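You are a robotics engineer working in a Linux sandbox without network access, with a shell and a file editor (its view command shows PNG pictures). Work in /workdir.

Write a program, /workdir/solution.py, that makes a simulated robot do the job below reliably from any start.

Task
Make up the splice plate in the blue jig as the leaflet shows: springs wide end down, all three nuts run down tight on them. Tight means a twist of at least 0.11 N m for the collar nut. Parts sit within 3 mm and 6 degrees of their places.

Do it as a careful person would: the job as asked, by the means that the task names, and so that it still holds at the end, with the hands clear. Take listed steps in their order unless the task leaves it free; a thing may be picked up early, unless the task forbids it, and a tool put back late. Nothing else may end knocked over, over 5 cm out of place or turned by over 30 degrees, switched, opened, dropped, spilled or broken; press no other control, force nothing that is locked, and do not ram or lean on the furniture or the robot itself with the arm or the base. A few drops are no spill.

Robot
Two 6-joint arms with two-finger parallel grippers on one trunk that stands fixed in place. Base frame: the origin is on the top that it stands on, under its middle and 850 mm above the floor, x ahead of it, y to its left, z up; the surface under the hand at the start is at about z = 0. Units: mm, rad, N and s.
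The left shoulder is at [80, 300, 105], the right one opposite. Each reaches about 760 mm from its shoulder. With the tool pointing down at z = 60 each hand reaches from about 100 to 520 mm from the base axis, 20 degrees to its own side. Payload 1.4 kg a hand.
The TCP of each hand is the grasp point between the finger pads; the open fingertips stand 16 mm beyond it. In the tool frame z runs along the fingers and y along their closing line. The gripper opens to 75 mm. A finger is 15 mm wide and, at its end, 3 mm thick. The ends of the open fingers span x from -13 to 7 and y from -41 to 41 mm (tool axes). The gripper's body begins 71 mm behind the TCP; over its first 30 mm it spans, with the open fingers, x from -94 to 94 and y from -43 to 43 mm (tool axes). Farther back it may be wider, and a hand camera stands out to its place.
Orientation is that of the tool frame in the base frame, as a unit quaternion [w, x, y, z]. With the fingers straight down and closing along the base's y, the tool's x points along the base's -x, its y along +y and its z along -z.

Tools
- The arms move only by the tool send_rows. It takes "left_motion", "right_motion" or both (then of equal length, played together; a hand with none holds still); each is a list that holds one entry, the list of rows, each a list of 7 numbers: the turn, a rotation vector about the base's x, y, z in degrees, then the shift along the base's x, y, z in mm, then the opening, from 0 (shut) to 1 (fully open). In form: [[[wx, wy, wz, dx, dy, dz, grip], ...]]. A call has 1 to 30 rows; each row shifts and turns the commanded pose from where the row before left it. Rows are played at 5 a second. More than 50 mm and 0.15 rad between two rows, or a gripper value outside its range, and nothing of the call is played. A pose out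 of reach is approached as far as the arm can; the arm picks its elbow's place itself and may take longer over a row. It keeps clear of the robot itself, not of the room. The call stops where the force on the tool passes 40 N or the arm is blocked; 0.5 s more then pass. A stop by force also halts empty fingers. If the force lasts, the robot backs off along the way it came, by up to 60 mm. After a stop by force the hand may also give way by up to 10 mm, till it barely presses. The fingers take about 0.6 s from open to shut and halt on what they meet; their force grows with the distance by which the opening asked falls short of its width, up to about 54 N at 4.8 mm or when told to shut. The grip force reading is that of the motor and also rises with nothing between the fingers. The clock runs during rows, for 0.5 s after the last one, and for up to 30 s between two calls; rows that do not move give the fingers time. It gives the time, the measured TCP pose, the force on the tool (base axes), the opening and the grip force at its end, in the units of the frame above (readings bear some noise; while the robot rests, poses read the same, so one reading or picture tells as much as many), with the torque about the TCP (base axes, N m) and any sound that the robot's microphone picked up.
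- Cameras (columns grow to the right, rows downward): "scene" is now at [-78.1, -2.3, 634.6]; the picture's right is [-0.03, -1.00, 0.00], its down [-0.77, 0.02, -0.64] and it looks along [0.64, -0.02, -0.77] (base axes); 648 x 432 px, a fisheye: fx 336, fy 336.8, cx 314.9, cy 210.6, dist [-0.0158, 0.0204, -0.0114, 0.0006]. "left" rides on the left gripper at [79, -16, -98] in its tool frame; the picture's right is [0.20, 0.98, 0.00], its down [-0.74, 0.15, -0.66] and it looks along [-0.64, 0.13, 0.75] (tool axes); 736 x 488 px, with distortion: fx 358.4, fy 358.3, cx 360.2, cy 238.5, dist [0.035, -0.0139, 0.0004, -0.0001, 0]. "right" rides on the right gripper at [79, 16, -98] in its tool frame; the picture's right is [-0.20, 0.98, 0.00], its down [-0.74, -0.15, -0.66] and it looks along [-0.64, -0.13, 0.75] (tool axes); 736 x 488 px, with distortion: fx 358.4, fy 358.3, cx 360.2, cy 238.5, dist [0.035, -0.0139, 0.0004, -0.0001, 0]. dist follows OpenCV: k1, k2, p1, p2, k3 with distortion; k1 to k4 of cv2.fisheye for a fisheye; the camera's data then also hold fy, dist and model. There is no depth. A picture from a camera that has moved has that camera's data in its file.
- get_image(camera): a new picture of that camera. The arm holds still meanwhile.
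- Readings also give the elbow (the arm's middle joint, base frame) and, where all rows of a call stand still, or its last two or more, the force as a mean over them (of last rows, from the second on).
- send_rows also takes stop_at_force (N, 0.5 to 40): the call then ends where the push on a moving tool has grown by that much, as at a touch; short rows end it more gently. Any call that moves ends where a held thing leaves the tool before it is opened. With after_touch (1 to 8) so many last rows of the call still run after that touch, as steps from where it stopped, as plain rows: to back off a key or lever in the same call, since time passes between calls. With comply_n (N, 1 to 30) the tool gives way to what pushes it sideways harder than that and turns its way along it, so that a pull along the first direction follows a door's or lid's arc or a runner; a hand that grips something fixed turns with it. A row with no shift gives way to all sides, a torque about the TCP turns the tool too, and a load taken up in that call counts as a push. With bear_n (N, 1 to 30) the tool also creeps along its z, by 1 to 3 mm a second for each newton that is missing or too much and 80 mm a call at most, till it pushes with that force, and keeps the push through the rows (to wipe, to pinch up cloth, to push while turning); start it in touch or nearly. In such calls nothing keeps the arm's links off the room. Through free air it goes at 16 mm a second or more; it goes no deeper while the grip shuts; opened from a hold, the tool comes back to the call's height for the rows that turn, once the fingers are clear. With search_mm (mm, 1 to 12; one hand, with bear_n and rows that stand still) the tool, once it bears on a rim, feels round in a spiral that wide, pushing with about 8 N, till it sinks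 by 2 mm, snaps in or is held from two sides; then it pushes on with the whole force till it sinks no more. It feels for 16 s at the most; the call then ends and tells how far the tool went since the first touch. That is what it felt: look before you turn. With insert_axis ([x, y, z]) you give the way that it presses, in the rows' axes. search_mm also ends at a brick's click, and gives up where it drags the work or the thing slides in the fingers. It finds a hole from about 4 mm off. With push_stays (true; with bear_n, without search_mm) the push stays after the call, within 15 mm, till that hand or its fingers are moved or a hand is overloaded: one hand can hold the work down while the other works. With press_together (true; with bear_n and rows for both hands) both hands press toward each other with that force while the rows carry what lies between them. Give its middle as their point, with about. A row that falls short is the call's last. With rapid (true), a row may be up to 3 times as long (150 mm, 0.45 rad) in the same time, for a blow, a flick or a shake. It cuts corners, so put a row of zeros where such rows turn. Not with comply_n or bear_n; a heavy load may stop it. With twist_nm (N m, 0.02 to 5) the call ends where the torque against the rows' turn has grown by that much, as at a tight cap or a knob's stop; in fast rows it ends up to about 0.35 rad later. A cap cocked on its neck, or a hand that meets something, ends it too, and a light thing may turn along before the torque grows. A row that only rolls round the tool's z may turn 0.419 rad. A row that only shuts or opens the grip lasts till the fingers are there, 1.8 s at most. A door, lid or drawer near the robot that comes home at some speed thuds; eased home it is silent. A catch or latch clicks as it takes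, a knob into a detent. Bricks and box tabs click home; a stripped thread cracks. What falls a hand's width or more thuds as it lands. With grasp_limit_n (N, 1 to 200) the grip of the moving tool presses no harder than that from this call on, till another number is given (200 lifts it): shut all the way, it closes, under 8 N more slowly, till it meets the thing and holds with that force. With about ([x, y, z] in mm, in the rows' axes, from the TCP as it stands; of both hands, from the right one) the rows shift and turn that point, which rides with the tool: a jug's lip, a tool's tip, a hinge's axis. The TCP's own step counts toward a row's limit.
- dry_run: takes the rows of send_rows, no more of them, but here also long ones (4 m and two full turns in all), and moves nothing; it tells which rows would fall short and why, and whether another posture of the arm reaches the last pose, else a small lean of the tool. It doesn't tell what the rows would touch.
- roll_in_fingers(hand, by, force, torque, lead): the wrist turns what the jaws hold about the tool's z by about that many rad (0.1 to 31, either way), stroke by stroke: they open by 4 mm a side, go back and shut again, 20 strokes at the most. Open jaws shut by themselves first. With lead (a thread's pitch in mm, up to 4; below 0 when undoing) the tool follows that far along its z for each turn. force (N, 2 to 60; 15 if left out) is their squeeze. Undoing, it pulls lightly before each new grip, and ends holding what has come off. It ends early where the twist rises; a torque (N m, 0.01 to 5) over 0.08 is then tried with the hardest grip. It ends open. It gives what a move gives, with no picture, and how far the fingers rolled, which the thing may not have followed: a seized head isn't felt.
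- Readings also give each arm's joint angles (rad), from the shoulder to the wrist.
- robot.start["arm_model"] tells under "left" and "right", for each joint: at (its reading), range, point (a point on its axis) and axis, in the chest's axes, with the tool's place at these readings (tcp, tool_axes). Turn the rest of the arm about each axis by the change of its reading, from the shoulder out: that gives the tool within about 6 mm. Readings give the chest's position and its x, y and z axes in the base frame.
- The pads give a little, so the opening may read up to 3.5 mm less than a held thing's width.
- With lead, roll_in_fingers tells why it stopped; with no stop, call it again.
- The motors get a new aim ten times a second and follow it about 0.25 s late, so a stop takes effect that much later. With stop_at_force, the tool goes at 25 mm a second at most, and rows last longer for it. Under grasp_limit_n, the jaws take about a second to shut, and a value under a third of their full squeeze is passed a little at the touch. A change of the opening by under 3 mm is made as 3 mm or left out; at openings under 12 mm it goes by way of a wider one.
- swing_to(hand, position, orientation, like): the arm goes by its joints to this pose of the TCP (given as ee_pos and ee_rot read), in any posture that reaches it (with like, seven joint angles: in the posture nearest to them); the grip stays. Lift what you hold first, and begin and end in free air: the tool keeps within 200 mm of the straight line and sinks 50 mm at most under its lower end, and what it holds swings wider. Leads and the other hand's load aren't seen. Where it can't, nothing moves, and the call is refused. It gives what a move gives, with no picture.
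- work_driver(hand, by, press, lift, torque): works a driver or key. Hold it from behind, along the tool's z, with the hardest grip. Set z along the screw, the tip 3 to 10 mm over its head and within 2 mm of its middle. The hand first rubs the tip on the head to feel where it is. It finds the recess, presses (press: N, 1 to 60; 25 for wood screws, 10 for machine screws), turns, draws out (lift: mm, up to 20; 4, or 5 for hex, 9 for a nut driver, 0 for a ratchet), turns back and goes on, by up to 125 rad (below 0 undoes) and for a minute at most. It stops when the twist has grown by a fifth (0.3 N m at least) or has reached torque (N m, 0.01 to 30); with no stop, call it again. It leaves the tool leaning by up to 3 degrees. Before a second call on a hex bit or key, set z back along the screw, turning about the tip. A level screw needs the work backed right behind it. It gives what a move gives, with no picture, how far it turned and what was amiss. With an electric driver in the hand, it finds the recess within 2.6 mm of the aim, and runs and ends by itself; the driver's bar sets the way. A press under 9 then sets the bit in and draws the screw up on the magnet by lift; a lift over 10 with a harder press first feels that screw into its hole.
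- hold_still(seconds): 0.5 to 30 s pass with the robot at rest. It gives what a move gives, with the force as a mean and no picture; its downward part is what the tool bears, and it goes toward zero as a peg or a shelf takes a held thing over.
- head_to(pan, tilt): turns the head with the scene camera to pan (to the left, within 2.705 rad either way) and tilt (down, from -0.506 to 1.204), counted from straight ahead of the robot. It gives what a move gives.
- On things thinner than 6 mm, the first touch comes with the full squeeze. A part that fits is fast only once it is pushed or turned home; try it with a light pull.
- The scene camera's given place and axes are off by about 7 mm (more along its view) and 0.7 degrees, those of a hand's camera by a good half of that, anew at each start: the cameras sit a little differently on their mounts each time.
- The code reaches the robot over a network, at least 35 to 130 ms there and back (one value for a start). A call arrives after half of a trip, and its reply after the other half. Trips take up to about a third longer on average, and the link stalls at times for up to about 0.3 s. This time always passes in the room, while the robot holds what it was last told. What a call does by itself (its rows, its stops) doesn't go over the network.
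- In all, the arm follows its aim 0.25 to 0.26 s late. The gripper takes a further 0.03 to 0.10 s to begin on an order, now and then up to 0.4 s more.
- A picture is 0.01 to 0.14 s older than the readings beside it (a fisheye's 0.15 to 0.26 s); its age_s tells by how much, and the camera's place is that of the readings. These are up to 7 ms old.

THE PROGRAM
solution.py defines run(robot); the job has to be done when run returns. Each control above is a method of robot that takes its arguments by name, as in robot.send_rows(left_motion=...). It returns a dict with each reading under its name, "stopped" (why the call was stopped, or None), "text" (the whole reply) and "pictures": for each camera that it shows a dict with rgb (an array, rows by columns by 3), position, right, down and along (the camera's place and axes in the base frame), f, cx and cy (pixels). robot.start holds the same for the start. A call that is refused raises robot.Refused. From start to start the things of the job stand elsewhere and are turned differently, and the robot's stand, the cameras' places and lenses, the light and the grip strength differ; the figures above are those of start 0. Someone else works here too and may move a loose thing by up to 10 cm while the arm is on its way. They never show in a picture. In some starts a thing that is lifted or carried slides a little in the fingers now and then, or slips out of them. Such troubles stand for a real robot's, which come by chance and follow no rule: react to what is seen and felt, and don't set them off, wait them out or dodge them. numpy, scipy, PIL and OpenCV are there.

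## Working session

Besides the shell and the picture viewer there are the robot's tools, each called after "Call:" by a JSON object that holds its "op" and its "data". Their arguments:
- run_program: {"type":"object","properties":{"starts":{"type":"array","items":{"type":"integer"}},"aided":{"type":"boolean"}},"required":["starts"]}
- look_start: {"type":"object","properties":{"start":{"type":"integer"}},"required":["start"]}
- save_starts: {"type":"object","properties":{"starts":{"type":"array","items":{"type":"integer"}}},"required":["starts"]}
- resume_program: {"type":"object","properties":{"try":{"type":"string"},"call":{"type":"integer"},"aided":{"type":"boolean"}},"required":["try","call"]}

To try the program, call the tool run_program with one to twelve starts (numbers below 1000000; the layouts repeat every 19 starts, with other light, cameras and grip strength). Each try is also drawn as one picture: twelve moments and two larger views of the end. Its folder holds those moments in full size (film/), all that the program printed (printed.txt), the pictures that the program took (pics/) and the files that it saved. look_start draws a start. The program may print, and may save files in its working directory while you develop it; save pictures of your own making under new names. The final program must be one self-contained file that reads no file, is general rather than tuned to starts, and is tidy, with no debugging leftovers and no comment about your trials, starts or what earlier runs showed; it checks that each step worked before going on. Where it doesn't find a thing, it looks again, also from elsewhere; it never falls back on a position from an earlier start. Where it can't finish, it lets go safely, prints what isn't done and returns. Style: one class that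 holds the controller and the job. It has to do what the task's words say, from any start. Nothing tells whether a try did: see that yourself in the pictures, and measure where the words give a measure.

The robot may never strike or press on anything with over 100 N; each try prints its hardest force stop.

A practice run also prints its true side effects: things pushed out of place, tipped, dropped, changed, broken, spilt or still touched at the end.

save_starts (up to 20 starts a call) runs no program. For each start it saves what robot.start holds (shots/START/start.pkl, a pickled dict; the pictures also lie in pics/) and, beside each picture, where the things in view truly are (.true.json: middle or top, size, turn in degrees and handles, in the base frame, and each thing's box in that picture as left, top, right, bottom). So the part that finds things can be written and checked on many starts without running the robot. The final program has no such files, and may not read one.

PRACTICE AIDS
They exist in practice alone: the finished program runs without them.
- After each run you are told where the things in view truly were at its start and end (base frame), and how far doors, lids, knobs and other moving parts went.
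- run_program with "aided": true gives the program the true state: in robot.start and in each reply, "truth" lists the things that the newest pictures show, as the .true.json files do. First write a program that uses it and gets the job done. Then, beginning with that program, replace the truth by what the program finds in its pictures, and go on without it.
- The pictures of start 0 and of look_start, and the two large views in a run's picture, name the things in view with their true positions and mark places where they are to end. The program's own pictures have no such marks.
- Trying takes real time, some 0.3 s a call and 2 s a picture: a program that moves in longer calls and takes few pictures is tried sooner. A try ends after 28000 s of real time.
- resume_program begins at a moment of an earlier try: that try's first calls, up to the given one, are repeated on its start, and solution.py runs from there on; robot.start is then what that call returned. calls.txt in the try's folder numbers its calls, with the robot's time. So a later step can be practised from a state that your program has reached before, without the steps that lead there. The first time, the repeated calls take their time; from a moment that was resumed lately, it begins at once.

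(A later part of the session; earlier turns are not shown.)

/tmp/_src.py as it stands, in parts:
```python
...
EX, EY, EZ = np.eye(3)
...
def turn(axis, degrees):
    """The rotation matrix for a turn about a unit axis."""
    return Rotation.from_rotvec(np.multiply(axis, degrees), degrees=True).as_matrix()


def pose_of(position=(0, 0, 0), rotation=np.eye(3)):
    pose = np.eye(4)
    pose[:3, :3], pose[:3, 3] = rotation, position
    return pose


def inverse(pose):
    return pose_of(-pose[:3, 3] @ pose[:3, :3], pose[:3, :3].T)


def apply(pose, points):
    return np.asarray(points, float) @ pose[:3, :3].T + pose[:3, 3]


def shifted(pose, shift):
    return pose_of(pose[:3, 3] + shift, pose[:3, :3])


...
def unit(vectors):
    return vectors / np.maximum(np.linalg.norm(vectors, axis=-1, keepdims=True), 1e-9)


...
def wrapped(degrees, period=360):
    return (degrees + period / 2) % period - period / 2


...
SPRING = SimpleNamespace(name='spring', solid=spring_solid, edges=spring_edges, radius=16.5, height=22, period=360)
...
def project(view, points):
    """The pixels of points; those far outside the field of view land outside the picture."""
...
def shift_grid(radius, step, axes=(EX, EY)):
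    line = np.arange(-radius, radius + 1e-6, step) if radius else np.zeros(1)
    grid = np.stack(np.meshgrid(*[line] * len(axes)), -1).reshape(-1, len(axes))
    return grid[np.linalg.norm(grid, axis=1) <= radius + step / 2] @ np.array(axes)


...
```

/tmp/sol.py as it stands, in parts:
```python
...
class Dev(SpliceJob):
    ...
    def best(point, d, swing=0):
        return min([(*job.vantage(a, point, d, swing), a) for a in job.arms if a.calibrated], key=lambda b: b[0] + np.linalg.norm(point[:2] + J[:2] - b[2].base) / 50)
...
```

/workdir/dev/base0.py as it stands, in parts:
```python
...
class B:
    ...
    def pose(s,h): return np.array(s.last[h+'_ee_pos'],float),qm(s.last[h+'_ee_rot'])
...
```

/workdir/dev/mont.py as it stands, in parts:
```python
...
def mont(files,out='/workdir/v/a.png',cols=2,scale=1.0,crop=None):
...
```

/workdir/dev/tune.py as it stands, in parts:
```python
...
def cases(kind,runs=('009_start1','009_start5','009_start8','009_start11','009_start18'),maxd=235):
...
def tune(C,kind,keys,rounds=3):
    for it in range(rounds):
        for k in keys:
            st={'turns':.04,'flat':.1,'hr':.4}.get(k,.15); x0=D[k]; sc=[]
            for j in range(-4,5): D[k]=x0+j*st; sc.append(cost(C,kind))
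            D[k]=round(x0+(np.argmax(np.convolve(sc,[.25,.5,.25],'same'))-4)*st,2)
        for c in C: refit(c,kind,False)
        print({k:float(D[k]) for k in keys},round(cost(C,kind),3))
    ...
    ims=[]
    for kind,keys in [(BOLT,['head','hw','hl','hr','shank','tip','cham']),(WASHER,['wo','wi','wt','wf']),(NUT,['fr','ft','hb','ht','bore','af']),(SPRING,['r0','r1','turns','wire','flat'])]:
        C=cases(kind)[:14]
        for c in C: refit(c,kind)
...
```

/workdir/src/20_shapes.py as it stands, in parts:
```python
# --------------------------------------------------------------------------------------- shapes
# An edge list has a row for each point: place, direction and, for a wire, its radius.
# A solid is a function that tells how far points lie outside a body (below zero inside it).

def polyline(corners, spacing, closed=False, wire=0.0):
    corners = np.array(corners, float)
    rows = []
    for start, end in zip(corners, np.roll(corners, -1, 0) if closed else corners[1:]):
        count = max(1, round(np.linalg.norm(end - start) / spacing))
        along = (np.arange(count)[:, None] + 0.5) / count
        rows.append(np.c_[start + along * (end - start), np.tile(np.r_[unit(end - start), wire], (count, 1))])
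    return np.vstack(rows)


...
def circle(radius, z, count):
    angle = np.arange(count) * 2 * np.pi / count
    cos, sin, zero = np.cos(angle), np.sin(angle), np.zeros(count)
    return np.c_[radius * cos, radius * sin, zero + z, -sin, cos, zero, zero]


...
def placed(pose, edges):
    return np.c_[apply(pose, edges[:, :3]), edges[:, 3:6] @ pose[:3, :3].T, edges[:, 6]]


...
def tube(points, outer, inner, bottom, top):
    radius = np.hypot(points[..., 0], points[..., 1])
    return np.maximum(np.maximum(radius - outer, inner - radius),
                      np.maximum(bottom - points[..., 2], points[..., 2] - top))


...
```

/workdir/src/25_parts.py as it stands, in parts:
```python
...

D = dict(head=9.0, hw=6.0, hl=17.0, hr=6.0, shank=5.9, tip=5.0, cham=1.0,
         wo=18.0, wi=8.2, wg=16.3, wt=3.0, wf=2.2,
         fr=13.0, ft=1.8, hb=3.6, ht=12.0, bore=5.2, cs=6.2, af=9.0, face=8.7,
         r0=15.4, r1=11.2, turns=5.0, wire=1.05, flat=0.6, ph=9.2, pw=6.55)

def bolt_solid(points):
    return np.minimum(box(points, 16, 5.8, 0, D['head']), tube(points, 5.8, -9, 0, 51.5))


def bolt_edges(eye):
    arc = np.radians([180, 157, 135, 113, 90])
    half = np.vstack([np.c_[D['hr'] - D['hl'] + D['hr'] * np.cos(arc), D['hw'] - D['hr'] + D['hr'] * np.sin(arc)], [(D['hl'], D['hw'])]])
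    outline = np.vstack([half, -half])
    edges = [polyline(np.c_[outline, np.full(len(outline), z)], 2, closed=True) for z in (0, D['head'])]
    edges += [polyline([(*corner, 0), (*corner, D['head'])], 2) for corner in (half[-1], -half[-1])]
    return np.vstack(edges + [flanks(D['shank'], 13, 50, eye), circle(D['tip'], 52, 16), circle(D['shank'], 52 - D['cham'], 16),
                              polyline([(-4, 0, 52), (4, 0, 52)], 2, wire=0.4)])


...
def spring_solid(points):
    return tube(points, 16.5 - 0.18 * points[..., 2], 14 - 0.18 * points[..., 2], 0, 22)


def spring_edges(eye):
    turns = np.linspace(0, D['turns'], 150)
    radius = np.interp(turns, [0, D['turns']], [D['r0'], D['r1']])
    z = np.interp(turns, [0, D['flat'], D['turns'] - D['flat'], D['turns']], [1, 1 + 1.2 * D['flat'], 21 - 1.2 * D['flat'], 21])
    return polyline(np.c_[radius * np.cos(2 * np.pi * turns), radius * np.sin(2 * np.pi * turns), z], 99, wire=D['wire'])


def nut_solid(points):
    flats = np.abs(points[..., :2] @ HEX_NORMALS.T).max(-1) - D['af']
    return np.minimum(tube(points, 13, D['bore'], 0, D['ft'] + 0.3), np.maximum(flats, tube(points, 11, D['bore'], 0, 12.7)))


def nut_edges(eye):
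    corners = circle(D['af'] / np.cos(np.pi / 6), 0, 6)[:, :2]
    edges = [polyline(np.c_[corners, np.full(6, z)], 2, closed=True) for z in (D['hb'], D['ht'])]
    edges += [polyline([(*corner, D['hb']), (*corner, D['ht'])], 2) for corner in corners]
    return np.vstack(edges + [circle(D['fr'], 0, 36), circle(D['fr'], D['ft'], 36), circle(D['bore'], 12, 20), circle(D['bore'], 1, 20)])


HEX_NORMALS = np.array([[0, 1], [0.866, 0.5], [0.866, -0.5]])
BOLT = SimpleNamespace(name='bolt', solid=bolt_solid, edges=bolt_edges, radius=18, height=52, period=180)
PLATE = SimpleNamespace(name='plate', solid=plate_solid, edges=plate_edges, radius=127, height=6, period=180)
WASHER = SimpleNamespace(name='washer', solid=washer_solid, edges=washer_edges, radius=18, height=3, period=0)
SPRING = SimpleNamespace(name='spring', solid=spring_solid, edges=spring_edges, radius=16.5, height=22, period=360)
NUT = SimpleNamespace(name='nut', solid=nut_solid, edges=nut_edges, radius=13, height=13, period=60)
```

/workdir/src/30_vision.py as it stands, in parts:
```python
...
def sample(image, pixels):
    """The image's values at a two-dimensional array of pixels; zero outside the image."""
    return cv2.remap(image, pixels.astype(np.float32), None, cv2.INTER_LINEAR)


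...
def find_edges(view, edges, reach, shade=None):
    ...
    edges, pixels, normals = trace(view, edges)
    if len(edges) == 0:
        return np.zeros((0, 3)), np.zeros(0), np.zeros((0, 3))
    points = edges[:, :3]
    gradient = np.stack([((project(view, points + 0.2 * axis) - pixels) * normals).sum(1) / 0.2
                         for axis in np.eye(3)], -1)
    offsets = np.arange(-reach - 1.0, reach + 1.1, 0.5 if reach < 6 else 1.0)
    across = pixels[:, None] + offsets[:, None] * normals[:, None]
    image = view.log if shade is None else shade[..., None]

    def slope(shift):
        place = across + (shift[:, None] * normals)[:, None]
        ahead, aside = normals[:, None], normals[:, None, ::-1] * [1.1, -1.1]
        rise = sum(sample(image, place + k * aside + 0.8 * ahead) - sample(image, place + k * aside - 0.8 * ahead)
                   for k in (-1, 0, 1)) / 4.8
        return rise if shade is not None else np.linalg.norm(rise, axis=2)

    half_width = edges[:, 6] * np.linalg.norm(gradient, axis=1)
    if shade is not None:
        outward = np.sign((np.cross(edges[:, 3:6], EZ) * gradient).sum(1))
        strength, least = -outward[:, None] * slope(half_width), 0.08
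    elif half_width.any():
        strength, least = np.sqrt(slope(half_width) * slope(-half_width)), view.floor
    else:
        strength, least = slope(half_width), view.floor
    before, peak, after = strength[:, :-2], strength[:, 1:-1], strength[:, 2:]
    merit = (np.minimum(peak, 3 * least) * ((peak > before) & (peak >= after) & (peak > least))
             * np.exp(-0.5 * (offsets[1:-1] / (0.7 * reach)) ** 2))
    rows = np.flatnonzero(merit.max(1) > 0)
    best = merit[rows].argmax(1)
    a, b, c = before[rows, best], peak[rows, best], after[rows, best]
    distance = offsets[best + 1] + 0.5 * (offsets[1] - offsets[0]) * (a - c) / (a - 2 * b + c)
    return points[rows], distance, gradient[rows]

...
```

View /workdir/v/a.png

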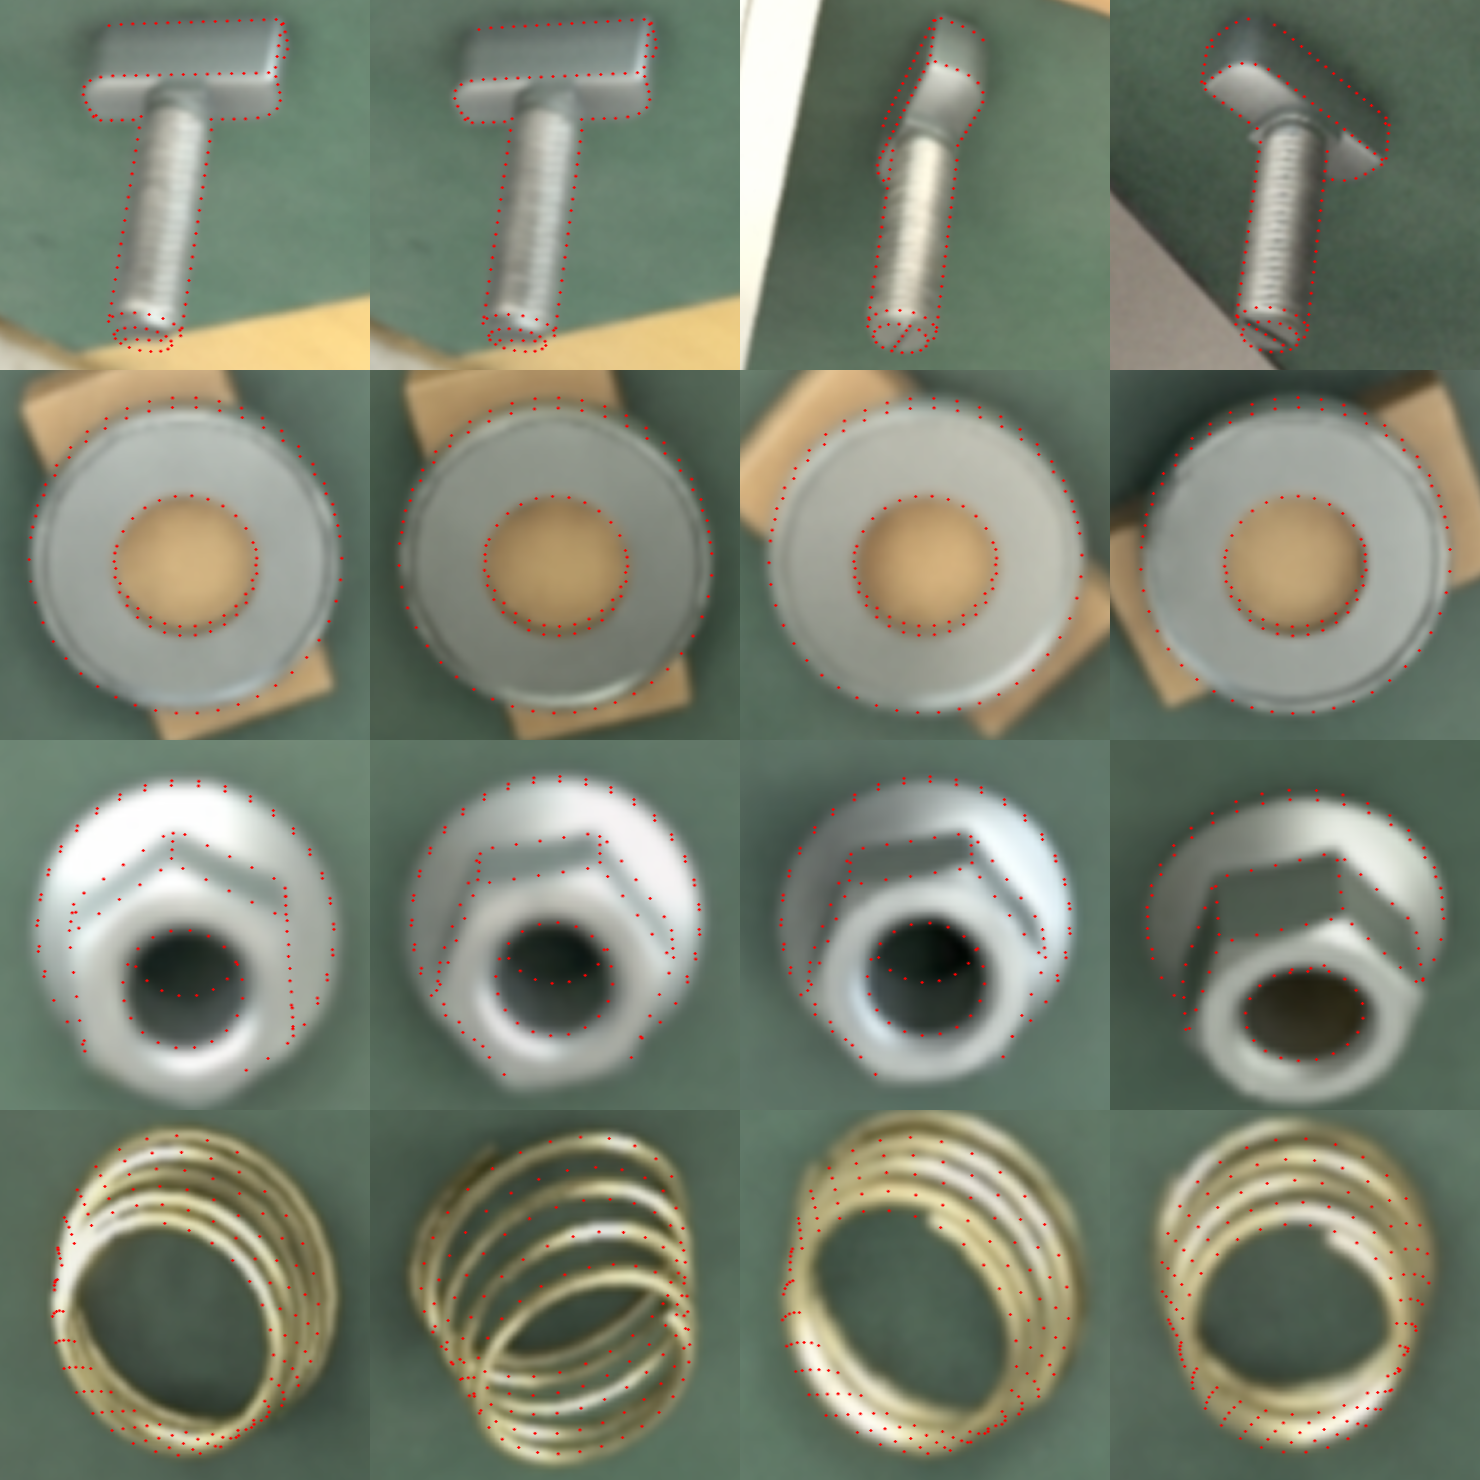

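```bash
cd /workdir/dev; cat > spring.py <<'EOF'
from tune import *
from scipy.optimize import minimize
def helix(q,n=200):
    r0,r1,N,w,f0,f1,p0=q
    t=np.linspace(0,N,n); r=r0+(r1-r0)*t/N
    z=np.interp(t,[0,f0,N-f1,N],[w,w+p0*f0,22-w-p0*f1,22-w])
    return np.c_[r*np.cos(2*np.pi*t),r*np.sin(2*np.pi*t),z]
def prep(v,P):
    uv=project(v,apply(P,[0,0,11])); R=int(30*358/np.linalg.norm(v.pose[:3,3]-P[:3,3])); x,y=uv.round().astype(int)
    g=np.clip((v.log[...,0]-v.log[...,2]+.12)/.35,0,1)
    M=np.array([[1,0,R-x],[0,1,R-y]],float); return cv2.warpAffine(g,M,(2*R,2*R)),np.array([x-R,y-R])
def render(v,P,q,g,o):
    H=apply(P,helix(q)); uv=(project(v,H)-o+.5)*8-.5; im=np.zeros((g.shape[0]*8,g.shape[1]*8),np.uint8)
    d=(apply(inverse(v.pose),H)[:,2]).mean(); th=2*q[3]*358/d*8
    cv2.polylines(im,[(uv*16).astype(np.int32)],False,255,int(round(th)),cv2.LINE_8,4)
    return cv2.GaussianBlur(cv2.resize(im,g.shape[::-1],interpolation=cv2.INTER_AREA).astype(np.float32)/255,(0,0),1.1)
def sc(v,P,q,g,o): return -np.corrcoef(render(v,P,q,g,o).ravel(),g.ravel())[0,1]
C=sorted(cases(SPRING,maxd=250),key=lambda c:np.linalg.norm(c[0].pose[:3,3]-c[2][:3,3]))
C=[c for c in C if abs(c[1][1,3])<400 and c[1][2,3]>10][:7]
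q=np.array([15.6,11.2,4.75,1.0,.4,.4,2.2]); S=[]
def PP(P,x): return shifted(P,[x[0],x[1],0])@pose_of((0,0,0),turn(EZ,x[2]*20))
for v,P,_ in C:
    g,o=prep(v,P); best=None
    for y in range(0,18,3):
        r=minimize(lambda x:sc(v,PP(P,x),q,g,o),[0,0,y],method='Nelder-Mead',options=dict(initial_simplex=np.array([0,0,y])+np.vstack([np.zeros(3),np.eye(3)*1.5]),xatol=.1,fatol=1e-3))
        if best is None or r.fun<best.fun: best=r
    S.append([v,P,g,o,best.x]); print(best.fun,best.x*[1,1,20])
for it in range(4):
    st=np.array([.4,.4,.15,.1,.2,.2,.6])
    r=minimize(lambda q:sum(sc(v,PP(P,x),q,g,o) for v,P,g,o,x in S),q,method='Nelder-Mead',options=dict(initial_simplex=q+np.vstack([np.zeros(7),np.diag(st)]),maxfev=150)); q=r.x
    for s in S:
        v,P,g,o,x=s; s[4]=minimize(lambda x:sc(v,PP(P,x),q,g,o),x,method='Nelder-Mead',options=dict(initial_simplex=x+np.vstack([np.zeros(3),np.eye(3)*.7]),xatol=.05,fatol=1e-4)).x
    print(q,r.fun/len(S),[round(wrapped(s[4][2]*20)) for s in S])
mont([cv2.cvtColor((cv2.resize(a,(210,210),interpolation=cv2.INTER_CUBIC).clip(0,1)*255).astype(np.uint8),8) for k in (0,1) for v,P,g,o,x in S for a in [[g,render(v,PP(P,x),q,g,o)][k]]],cols=len(S))
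EOF
time python spring.py
```

```text
-0.9057827504251372 [  1.45  -1.   310.35]
-0.8630814182289346 [ 0.3   0.78 -0.63]
-0.9050474126124053 [ 0.06  0.36 72.97]
-0.8627547505912498 [ -1.61   2.28 105.62]
-0.8753830370093948 [  0.54  -0.65 289.09]
-0.9194717766892118 [  1.94  -1.42 376.18]
-0.9283888180444649 [-3.35 -1.08 72.  ]
[15.1  10.42  4.9   1.65  0.74  0.66 -1.27] -0.9626868411757199 [-57, 0, 77, 121, -48, 12, 58]
[15.15 10.4   4.9   1.59  0.73  0.66 -1.35] -0.9643692685212363 [-58, 0, 87, 155, -40, -8, 37]
[15.15 10.4   4.9   1.59  0.73  0.66 -1.35] -0.9645590479567805 [-59, 0, 87, 155, -40, -5, 39]
[15.15 10.4   4.9   1.59  0.73  0.66 -1.36] -0.9645893044503006 [-59, 0, 88, 156, -41, -5, 43]
real	0m8.746s
user	0m8.479s
sys	0m0.329s
```

View /workdir/v/a.png

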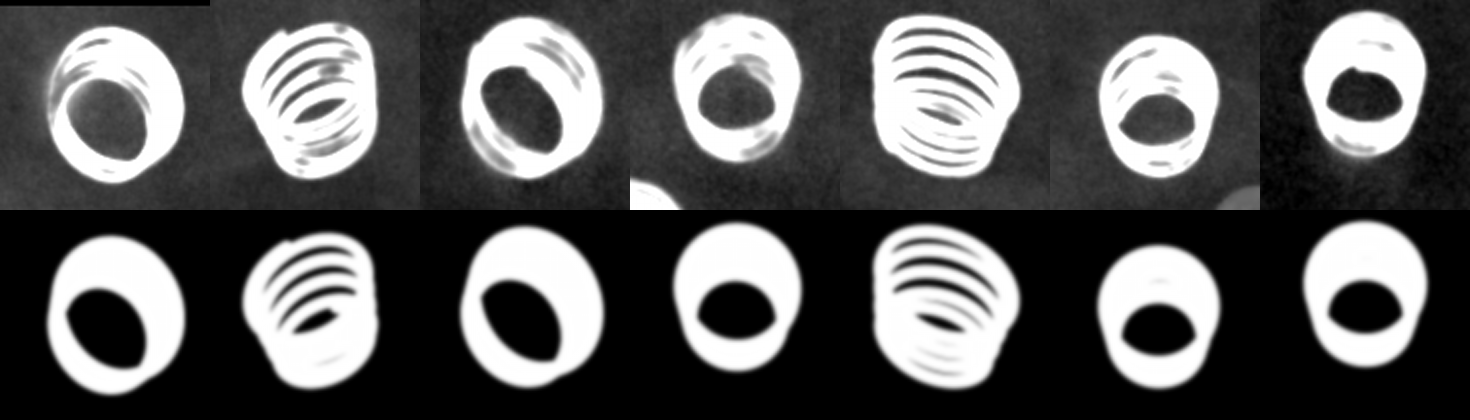

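```bash
cd /workdir/dev; cat > spring.py <<'EOF'
from tune import *
from scipy.optimize import minimize
def helix(q,n=200):
    r0,r1,N,w,f0,f1,p0,ph,z0,z1=q
    t=np.linspace(0,N,n); r=r0+(r1-r0)*t/N
    z=np.interp(t,[0,f0,N-f1,N],[z0,z0+p0*f0,z1-p0*f1,z1])
    return np.c_[r*np.cos(2*np.pi*t+ph),r*np.sin(2*np.pi*t+ph),z]
def prep(v,P):
    uv=project(v,apply(P,[0,0,11])); R=int(27*358/np.linalg.norm(v.pose[:3,3]-P[:3,3])); x,y=uv.round().astype(int)
    g=(v.log[...,0]-v.log[...,2])*.5+(v.log[...,0]-v.log[...,1]); g=np.minimum(g,np.percentile(g[max(y-R,0):y+R,x-R:x+R],93))
    M=np.array([[1,0,R-x],[0,1,R-y]],float); return cv2.warpAffine(g,M,(2*R,2*R),borderMode=1),np.array([x-R,y-R])
def render(v,P,q,g,o):
    H=apply(P,helix(q)); uv=(project(v,H)-o+.5)*8-.5; im=np.zeros((g.shape[0]*8,g.shape[1]*8),np.uint8)
    d=(apply(inverse(v.pose),H)[:,2]).mean(); th=2*q[3]*358/d*8
    cv2.polylines(im,[(uv*16).astype(np.int32)],False,255,int(round(th)),cv2.LINE_8,4)
    return cv2.GaussianBlur(cv2.resize(im,g.shape[::-1],interpolation=cv2.INTER_AREA).astype(np.float32)/255,(0,0),1.1)
def sc(v,P,q,g,o):
    hp=lambda a:(a-.8*cv2.GaussianBlur(a,(0,0),3)).ravel()
    return -np.corrcoef(hp(render(v,P,q,g,o)),hp(g))[0,1]
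C=sorted(cases(SPRING,maxd=260),key=lambda c:np.linalg.norm(c[0].pose[:3,3]-c[2][:3,3]))
C=[c for c in C if abs(c[1][1,3])<400 and c[1][2,3]>10 and -90<c[1][0,3]]
C=sorted(C,key=lambda c:unit(c[0].pose[:3,3]-c[1][:3,3])[2]); C=C[:5]+C[-2:]
def PP(P,x): return shifted(P,[x[0],x[1],0])
NM=lambda f,x,st,**o:minimize(f,x,method='Nelder-Mead',options=dict(initial_simplex=np.array(x)+np.vstack([np.zeros(len(x)),np.diag(st)]),**o))
res=[]
for N in (4.5,5,5.5):
  for ph in (0,):
    q=np.array([15.4,10.4,N,1.1,.7,.7,1.,ph,1.1,20.9]); S=[]
    for v,P,_ in C:
        g,o=prep(v,P); x=min(shift_grid(5,1.25),key=lambda x:sc(v,PP(P,x),q,g,o))[:2]; S.append([v,P,g,o,x])
    for it in range(4):
        for s in S:
            v,P,g,o,x=s; s[4]=NM(lambda x:sc(v,PP(P,x),q,g,o),x,[.6,.6],xatol=.05,fatol=1e-4).x
        r=NM(lambda q:sum(sc(v,PP(P,x),q,g,o) for v,P,g,o,x in S),q,[.4,.4,.1,.1,.2,.2,.6,.3,.4,.4],maxfev=200); q=r.x
    print(q,r.fun/len(S)); res.append((r.fun,q,S))
_,q,S=min(res,key=lambda r:r[0])
nz=lambda a:(a-a.min())/np.ptp(a)
mont([cv2.cvtColor((cv2.resize(nz(a),(210,210),interpolation=cv2.INTER_CUBIC).clip(0,1)*255).astype(np.uint8),8) for k in (0,1) for v,P,g,o,x in S for a in [[g,render(v,PP(P,x),q,g,o)][k]]],cols=len(S))
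EOF
time python spring.py
```

```text
[15.1  10.52  4.78  1.38  0.61  0.57 -0.41  0.05  1.61 21.86] -0.9134630974167679
[15.18 10.6   4.78  1.42  0.76  0.63  1.15  0.06  0.07 21.44] -0.9115069167473531
[15.2  10.14  5.61  1.33  0.59  1.45 -0.24  0.09 -0.38 19.7 ] -0.9020130350858756
real	0m17.484s
user	0m17.292s
sys	0m0.299s
```

View /workdir/v/a.png

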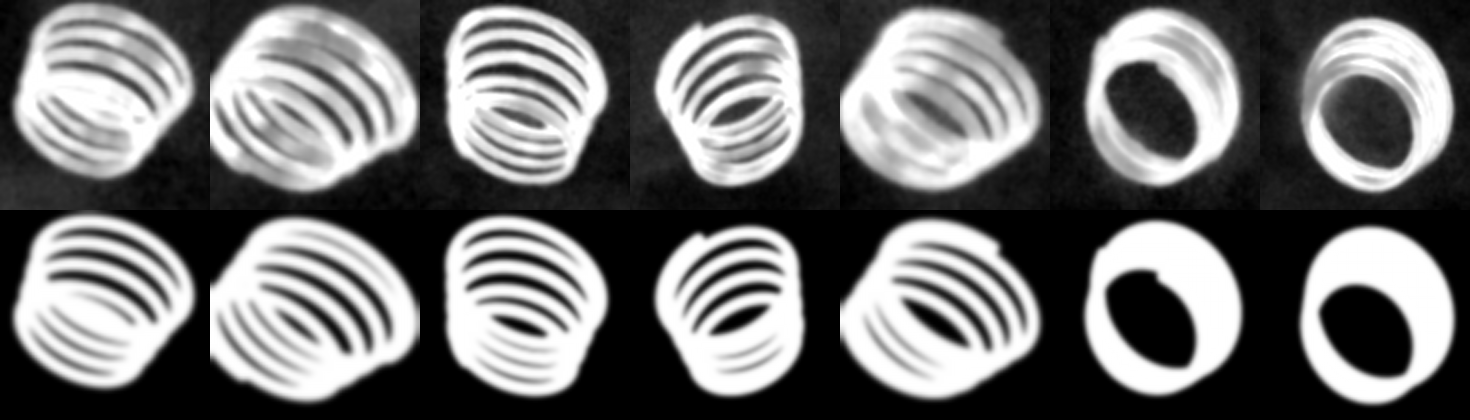

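```bash
cd /workdir; python - <<'EOF'
import re
p='/workdir/src/20_shapes.py'; s=open(p).read()
s=s.replace("# An edge list has a row for each point: place, direction and, for a wire, its radius.","# An edge list has a row for each point on an edge: its place and the edge's direction there.")
s=s.replace("def polyline(corners, spacing, closed=False, wire=0.0):","def polyline(corners, spacing, closed=False):")
s=s.replace("np.tile(np.r_[unit(end - start), wire], (count, 1))","np.tile(unit(end - start), (count, 1))")
s=s.replace("-sin, cos, zero, zero]","-sin, cos, zero]")
s=s.replace("edges[:, 3:6] @ pose[:3, :3].T, edges[:, 6]]","edges[:, 3:] @ pose[:3, :3].T]").replace("3:6]","3:]")
open(p,'w').write(s)
p='/workdir/src/30_vision.py'; s=open(p).read()
a=s.index("    image = view.log if shade is None"); b=s.index("    before, peak, after")
s=s[:a]+'''    image = view.log if shade is None else shade[..., None]
    ahead, aside = 0.8 * normals[:, None], normals[:, None, ::-1] * [1.1, -1.1]
    rise = sum(sample(image, across + k * aside + ahead) - sample(image, across + k * aside - ahead)
               for k in (-1, 0, 1)) / 4.8
    if shade is None:
        strength, least = np.linalg.norm(rise, axis=2), view.floor
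    else:
        strength, least = -np.sign((np.cross(edges[:, 3:], EZ) * gradient).sum(1))[:, None] * rise, 0.08
'''+s[b:]
s=s.replace("3:6]","3:]")
open(p,'w').write(s)
p='/workdir/src/25_parts.py'; s=open(p).read()
a=s.index("D = dict("); b=s.index("def bolt_solid")
s=s[:a]+'''D = dict(head=9.2, hw=6.0, hl=17.0, hr=6.0, shank=5.9, tip=4.75, cham=1.6,
         wo=17.9, wi=8.2, wg=16.3, wt=3.0, wf=2.4,
         fr=13.0, ft=1.3, hb=3.9, hm=4.6, ht=11.7, hu=12.6, bore=5.05, bz=12.0, cs=6.2, af=9.0, face=8.7,
         r0=15.2, r1=10.6, turns=4.78, wire=1.15, flat=0.62, z0=1.1, z1=21.2, ph=9.2, pw=6.55)


'''+s[b:]
s=s.replace(""", circle(D['shank'], 52 - D['cham'], 16),
                              polyline([(-4, 0, 52), (4, 0, 52)], 2, wire=0.4)])""",", circle(D['shank'], 52 - D['cham'], 16)])")
s=s.replace("tube(points, 5.8, -9, 0, 51.5)","tube(points, np.minimum(5.8, 56.5 - points[..., 2]), -9, 0, 52)")
a=s.index("def spring_edges"); b=s.index("HEX_NORMALS = ")
s=s[:a]+'''def spring_edges(eye):
    """Those borders of the coil's wire that stand out against the background."""
    turns = np.linspace(0, D['turns'], 330)
    radius = np.interp(turns, [0, D['turns']], [D['r0'], D['r1']])
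    z = np.interp(turns, [D['flat'], D['turns'] - D['flat']], [D['z0'], D['z1']])
    wire = np.c_[radius * np.cos(2 * np.pi * turns), radius * np.sin(2 * np.pi * turns), z]
    points, along = wire[1:-1:2], unit(wire[2::2] - wire[:-2:2])
    rays = unit(wire - eye)
    aside = unit(np.cross(along, rays[1:-1:2]))
    points, along, aside = np.tile(points, (2, 1)), np.tile(along, (2, 1)), np.vstack([aside, -aside])
    nearest = (unit(points + (D['wire'] + 0.8) * aside - eye) @ rays.T).max(1)
    free = np.sqrt(2 - 2 * nearest) * np.linalg.norm(points - eye, axis=1) > D['wire'] + 0.6
    return np.c_[points + D['wire'] * aside, along][free]


def nut_solid(points):
    flats = np.abs(points[..., :2] @ HEX_NORMALS.T).max(-1) - D['af']
    z = points[..., 2]
    outer, inner = np.interp(z, [1.3, 4.6, 11.7, 13], [13, 9, 10.4, 8.5]), np.interp(z, [0, 1, 12, 13], [6.2, 5, 5, 6.2])
    return np.minimum(tube(points, outer, inner, 0, 4.6), np.maximum(flats, tube(points, 22 - np.maximum(z, 11.6), inner, 0, 13)))


def nut_edges(eye):
    rim = circle(1, 0, 12)[:, :2] * np.tile([D['af'] / np.cos(np.pi / 6), D['af']], 6)[:, None]
    edges = [polyline(np.c_[rim, np.tile(z, 6)], 2, closed=True) for z in ((D['hb'], D['hm']), (D['ht'], D['hu']))]
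    edges += [polyline([(*corner, D['hb']), (*corner, D['ht'])], 2.5) for corner in rim[::2]]
    return np.vstack(edges + [circle(D['fr'], 0, 36), circle(D['fr'], D['ft'], 36), circle(D['bore'], D['bz'], 20), circle(D['bore'], 1, 20)])


'''+s[b:]
s=s.replace("tube(points, 16.5 - 0.18 * points[..., 2], 14 - 0.18 * points[..., 2], 0, 22)","tube(points, 16 - 0.18 * points[..., 2], 13.6 - 0.18 * points[..., 2], 0, 22)")
open(p,'w').write(s)
p='/workdir/dev/tune.py'; s=open(p).read()
s=s.replace("['fr','ft','hb','ht','bore','af']","['fr','ft','hb','hm','ht','hu','bore','bz','af']").replace("['r0','r1','turns','wire','flat']","['r0','r1','turns','wire','flat','z0','z1']").replace("cases(kind)[:14]","cases(kind,maxd=250)[:20]")
s=s.replace("(WASHER,['wo','wi','wt','wf']),","")
open(p,'w').write(s)
EOF
cd dev; time python tune.py
```

```text
bolt 14 0.5520744908428091
{'head': 9.35, 'hw': 6.0, 'hl': 17.0, 'hr': 6.0, 'shank': 5.9, 'tip': 4.6, 'cham': 2.05} 0.571
{'head': 9.5, 'hw': 6.0, 'hl': 17.0, 'hr': 6.0, 'shank': 5.9, 'tip': 4.6, 'cham': 2.2} 0.577
[[ 1.2  1.4 -1.3  0.1 -1.   1.4  2.1  1.6  2.1  0.5  0.2 -0.3  0.6  2. ]
 [-2.1 -1.9  2.9  1.7 -3.9  1.  -3.2 -3.8 -4.   0.5 -0.6 -0.6 -0.4 -0.5]
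 [-0.2 -0.2 -0.2  0.1 -0.1  0.2 -0.1  0.  -0.2 -0.   0.   0.1 -0.2 -0.2]
 [-1.4 -1.3 -1.1  0.9  0.  -0.  -1.2 -0.6  0.6 -0.3 -0.2 -0.7 -1.8 -1.2]]
nut 20 0.6759618768347518
{'fr': 13.0, 'ft': 1.15, 'hb': 3.6, 'hm': 4.3, 'ht': 11.7, 'hu': 12.75, 'bore': 5.05, 'bz': 11.85, 'af': 9.0} 0.689
{'fr': 13.0, 'ft': 1.0, 'hb': 3.6, 'hm': 4.15, 'ht': 11.55, 'hu': 12.75, 'bore': 5.05, 'bz': 11.7, 'af': 9.0} 0.695
[[-5.7 -3.4  0.2  0.3  0.1  0.1 -0.6 -0.3 -0.5  1.5  1.5  0.7  1.9  1.9  1.2  0.4 -3.5 -1.6 -0.4 -2.8]
 [-0.9 -0.6  1.2 -0.2  0.8  0.4  0.7 -0.9  0.1 -1.3 -1.1  0.2  0.5 -1.5 -2.3  1.5 -1.3  0.1  0.5  0.3]
 [-0.4 -0.3  0.   0.   0.1  0.2  0.3  0.3  0.2 -0.2 -0.1  0.2  0.1 -0.1 -0.   0.  -0.1  0.1  0.1  0.2]
 [ 0.1 -0.5  0.7  0.1 -0.1 -0.7  2.  -0.6 -0.6 -1.4 -0.1  0.5  0.4 -0.1  0.2  1.9 -0.2  0.4  0.1  0.5]]
spring 20 0.599466190314159
{'r0': 15.05, 'r1': 10.6, 'turns': 4.78, 'wire': 1.0, 'flat': 0.72, 'z0': 1.1, 'z1': 21.2} 0.653
{'r0': 15.05, 'r1': 10.6, 'turns': 4.78, 'wire': 1.0, 'flat': 0.72, 'z0': 1.1, 'z1': 21.2} 0.653
[[ -0.5   0.1  -0.2  -1.7  -1.4  -0.4  -0.4  -0.5   0.6   0.9   2.1   1.6   1.    0.2   0.7   1.2   1.3   2.3   0.7   2. ]
 [  0.9  -0.4   0.9   2.6   1.8   1.1   0.5   1.6   0.6  -0.2  -0.5  -0.9  -0.9   0.6  -0.5  -0.1   0.4  -1.5  -2.6  -2.1]
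 [ -0.2  -0.2  -0.   -0.1   0.1   0.1   0.1   0.1   0.2   0.1   0.1  -0.3  -0.1   0.1  -0.   -0.    0.1  -0.2  -0.   -0.2]
 [ -4.4 119.    2.    0.8  26.9   2.4   4.1   2.    8.9   8.4  33.7  -0.5  -0.5   6.6  -2.8   3.    9.4 117.3   3.   30.6]]
real	0m18.925s
user	0m18.574s
sys	0m0.479s
```

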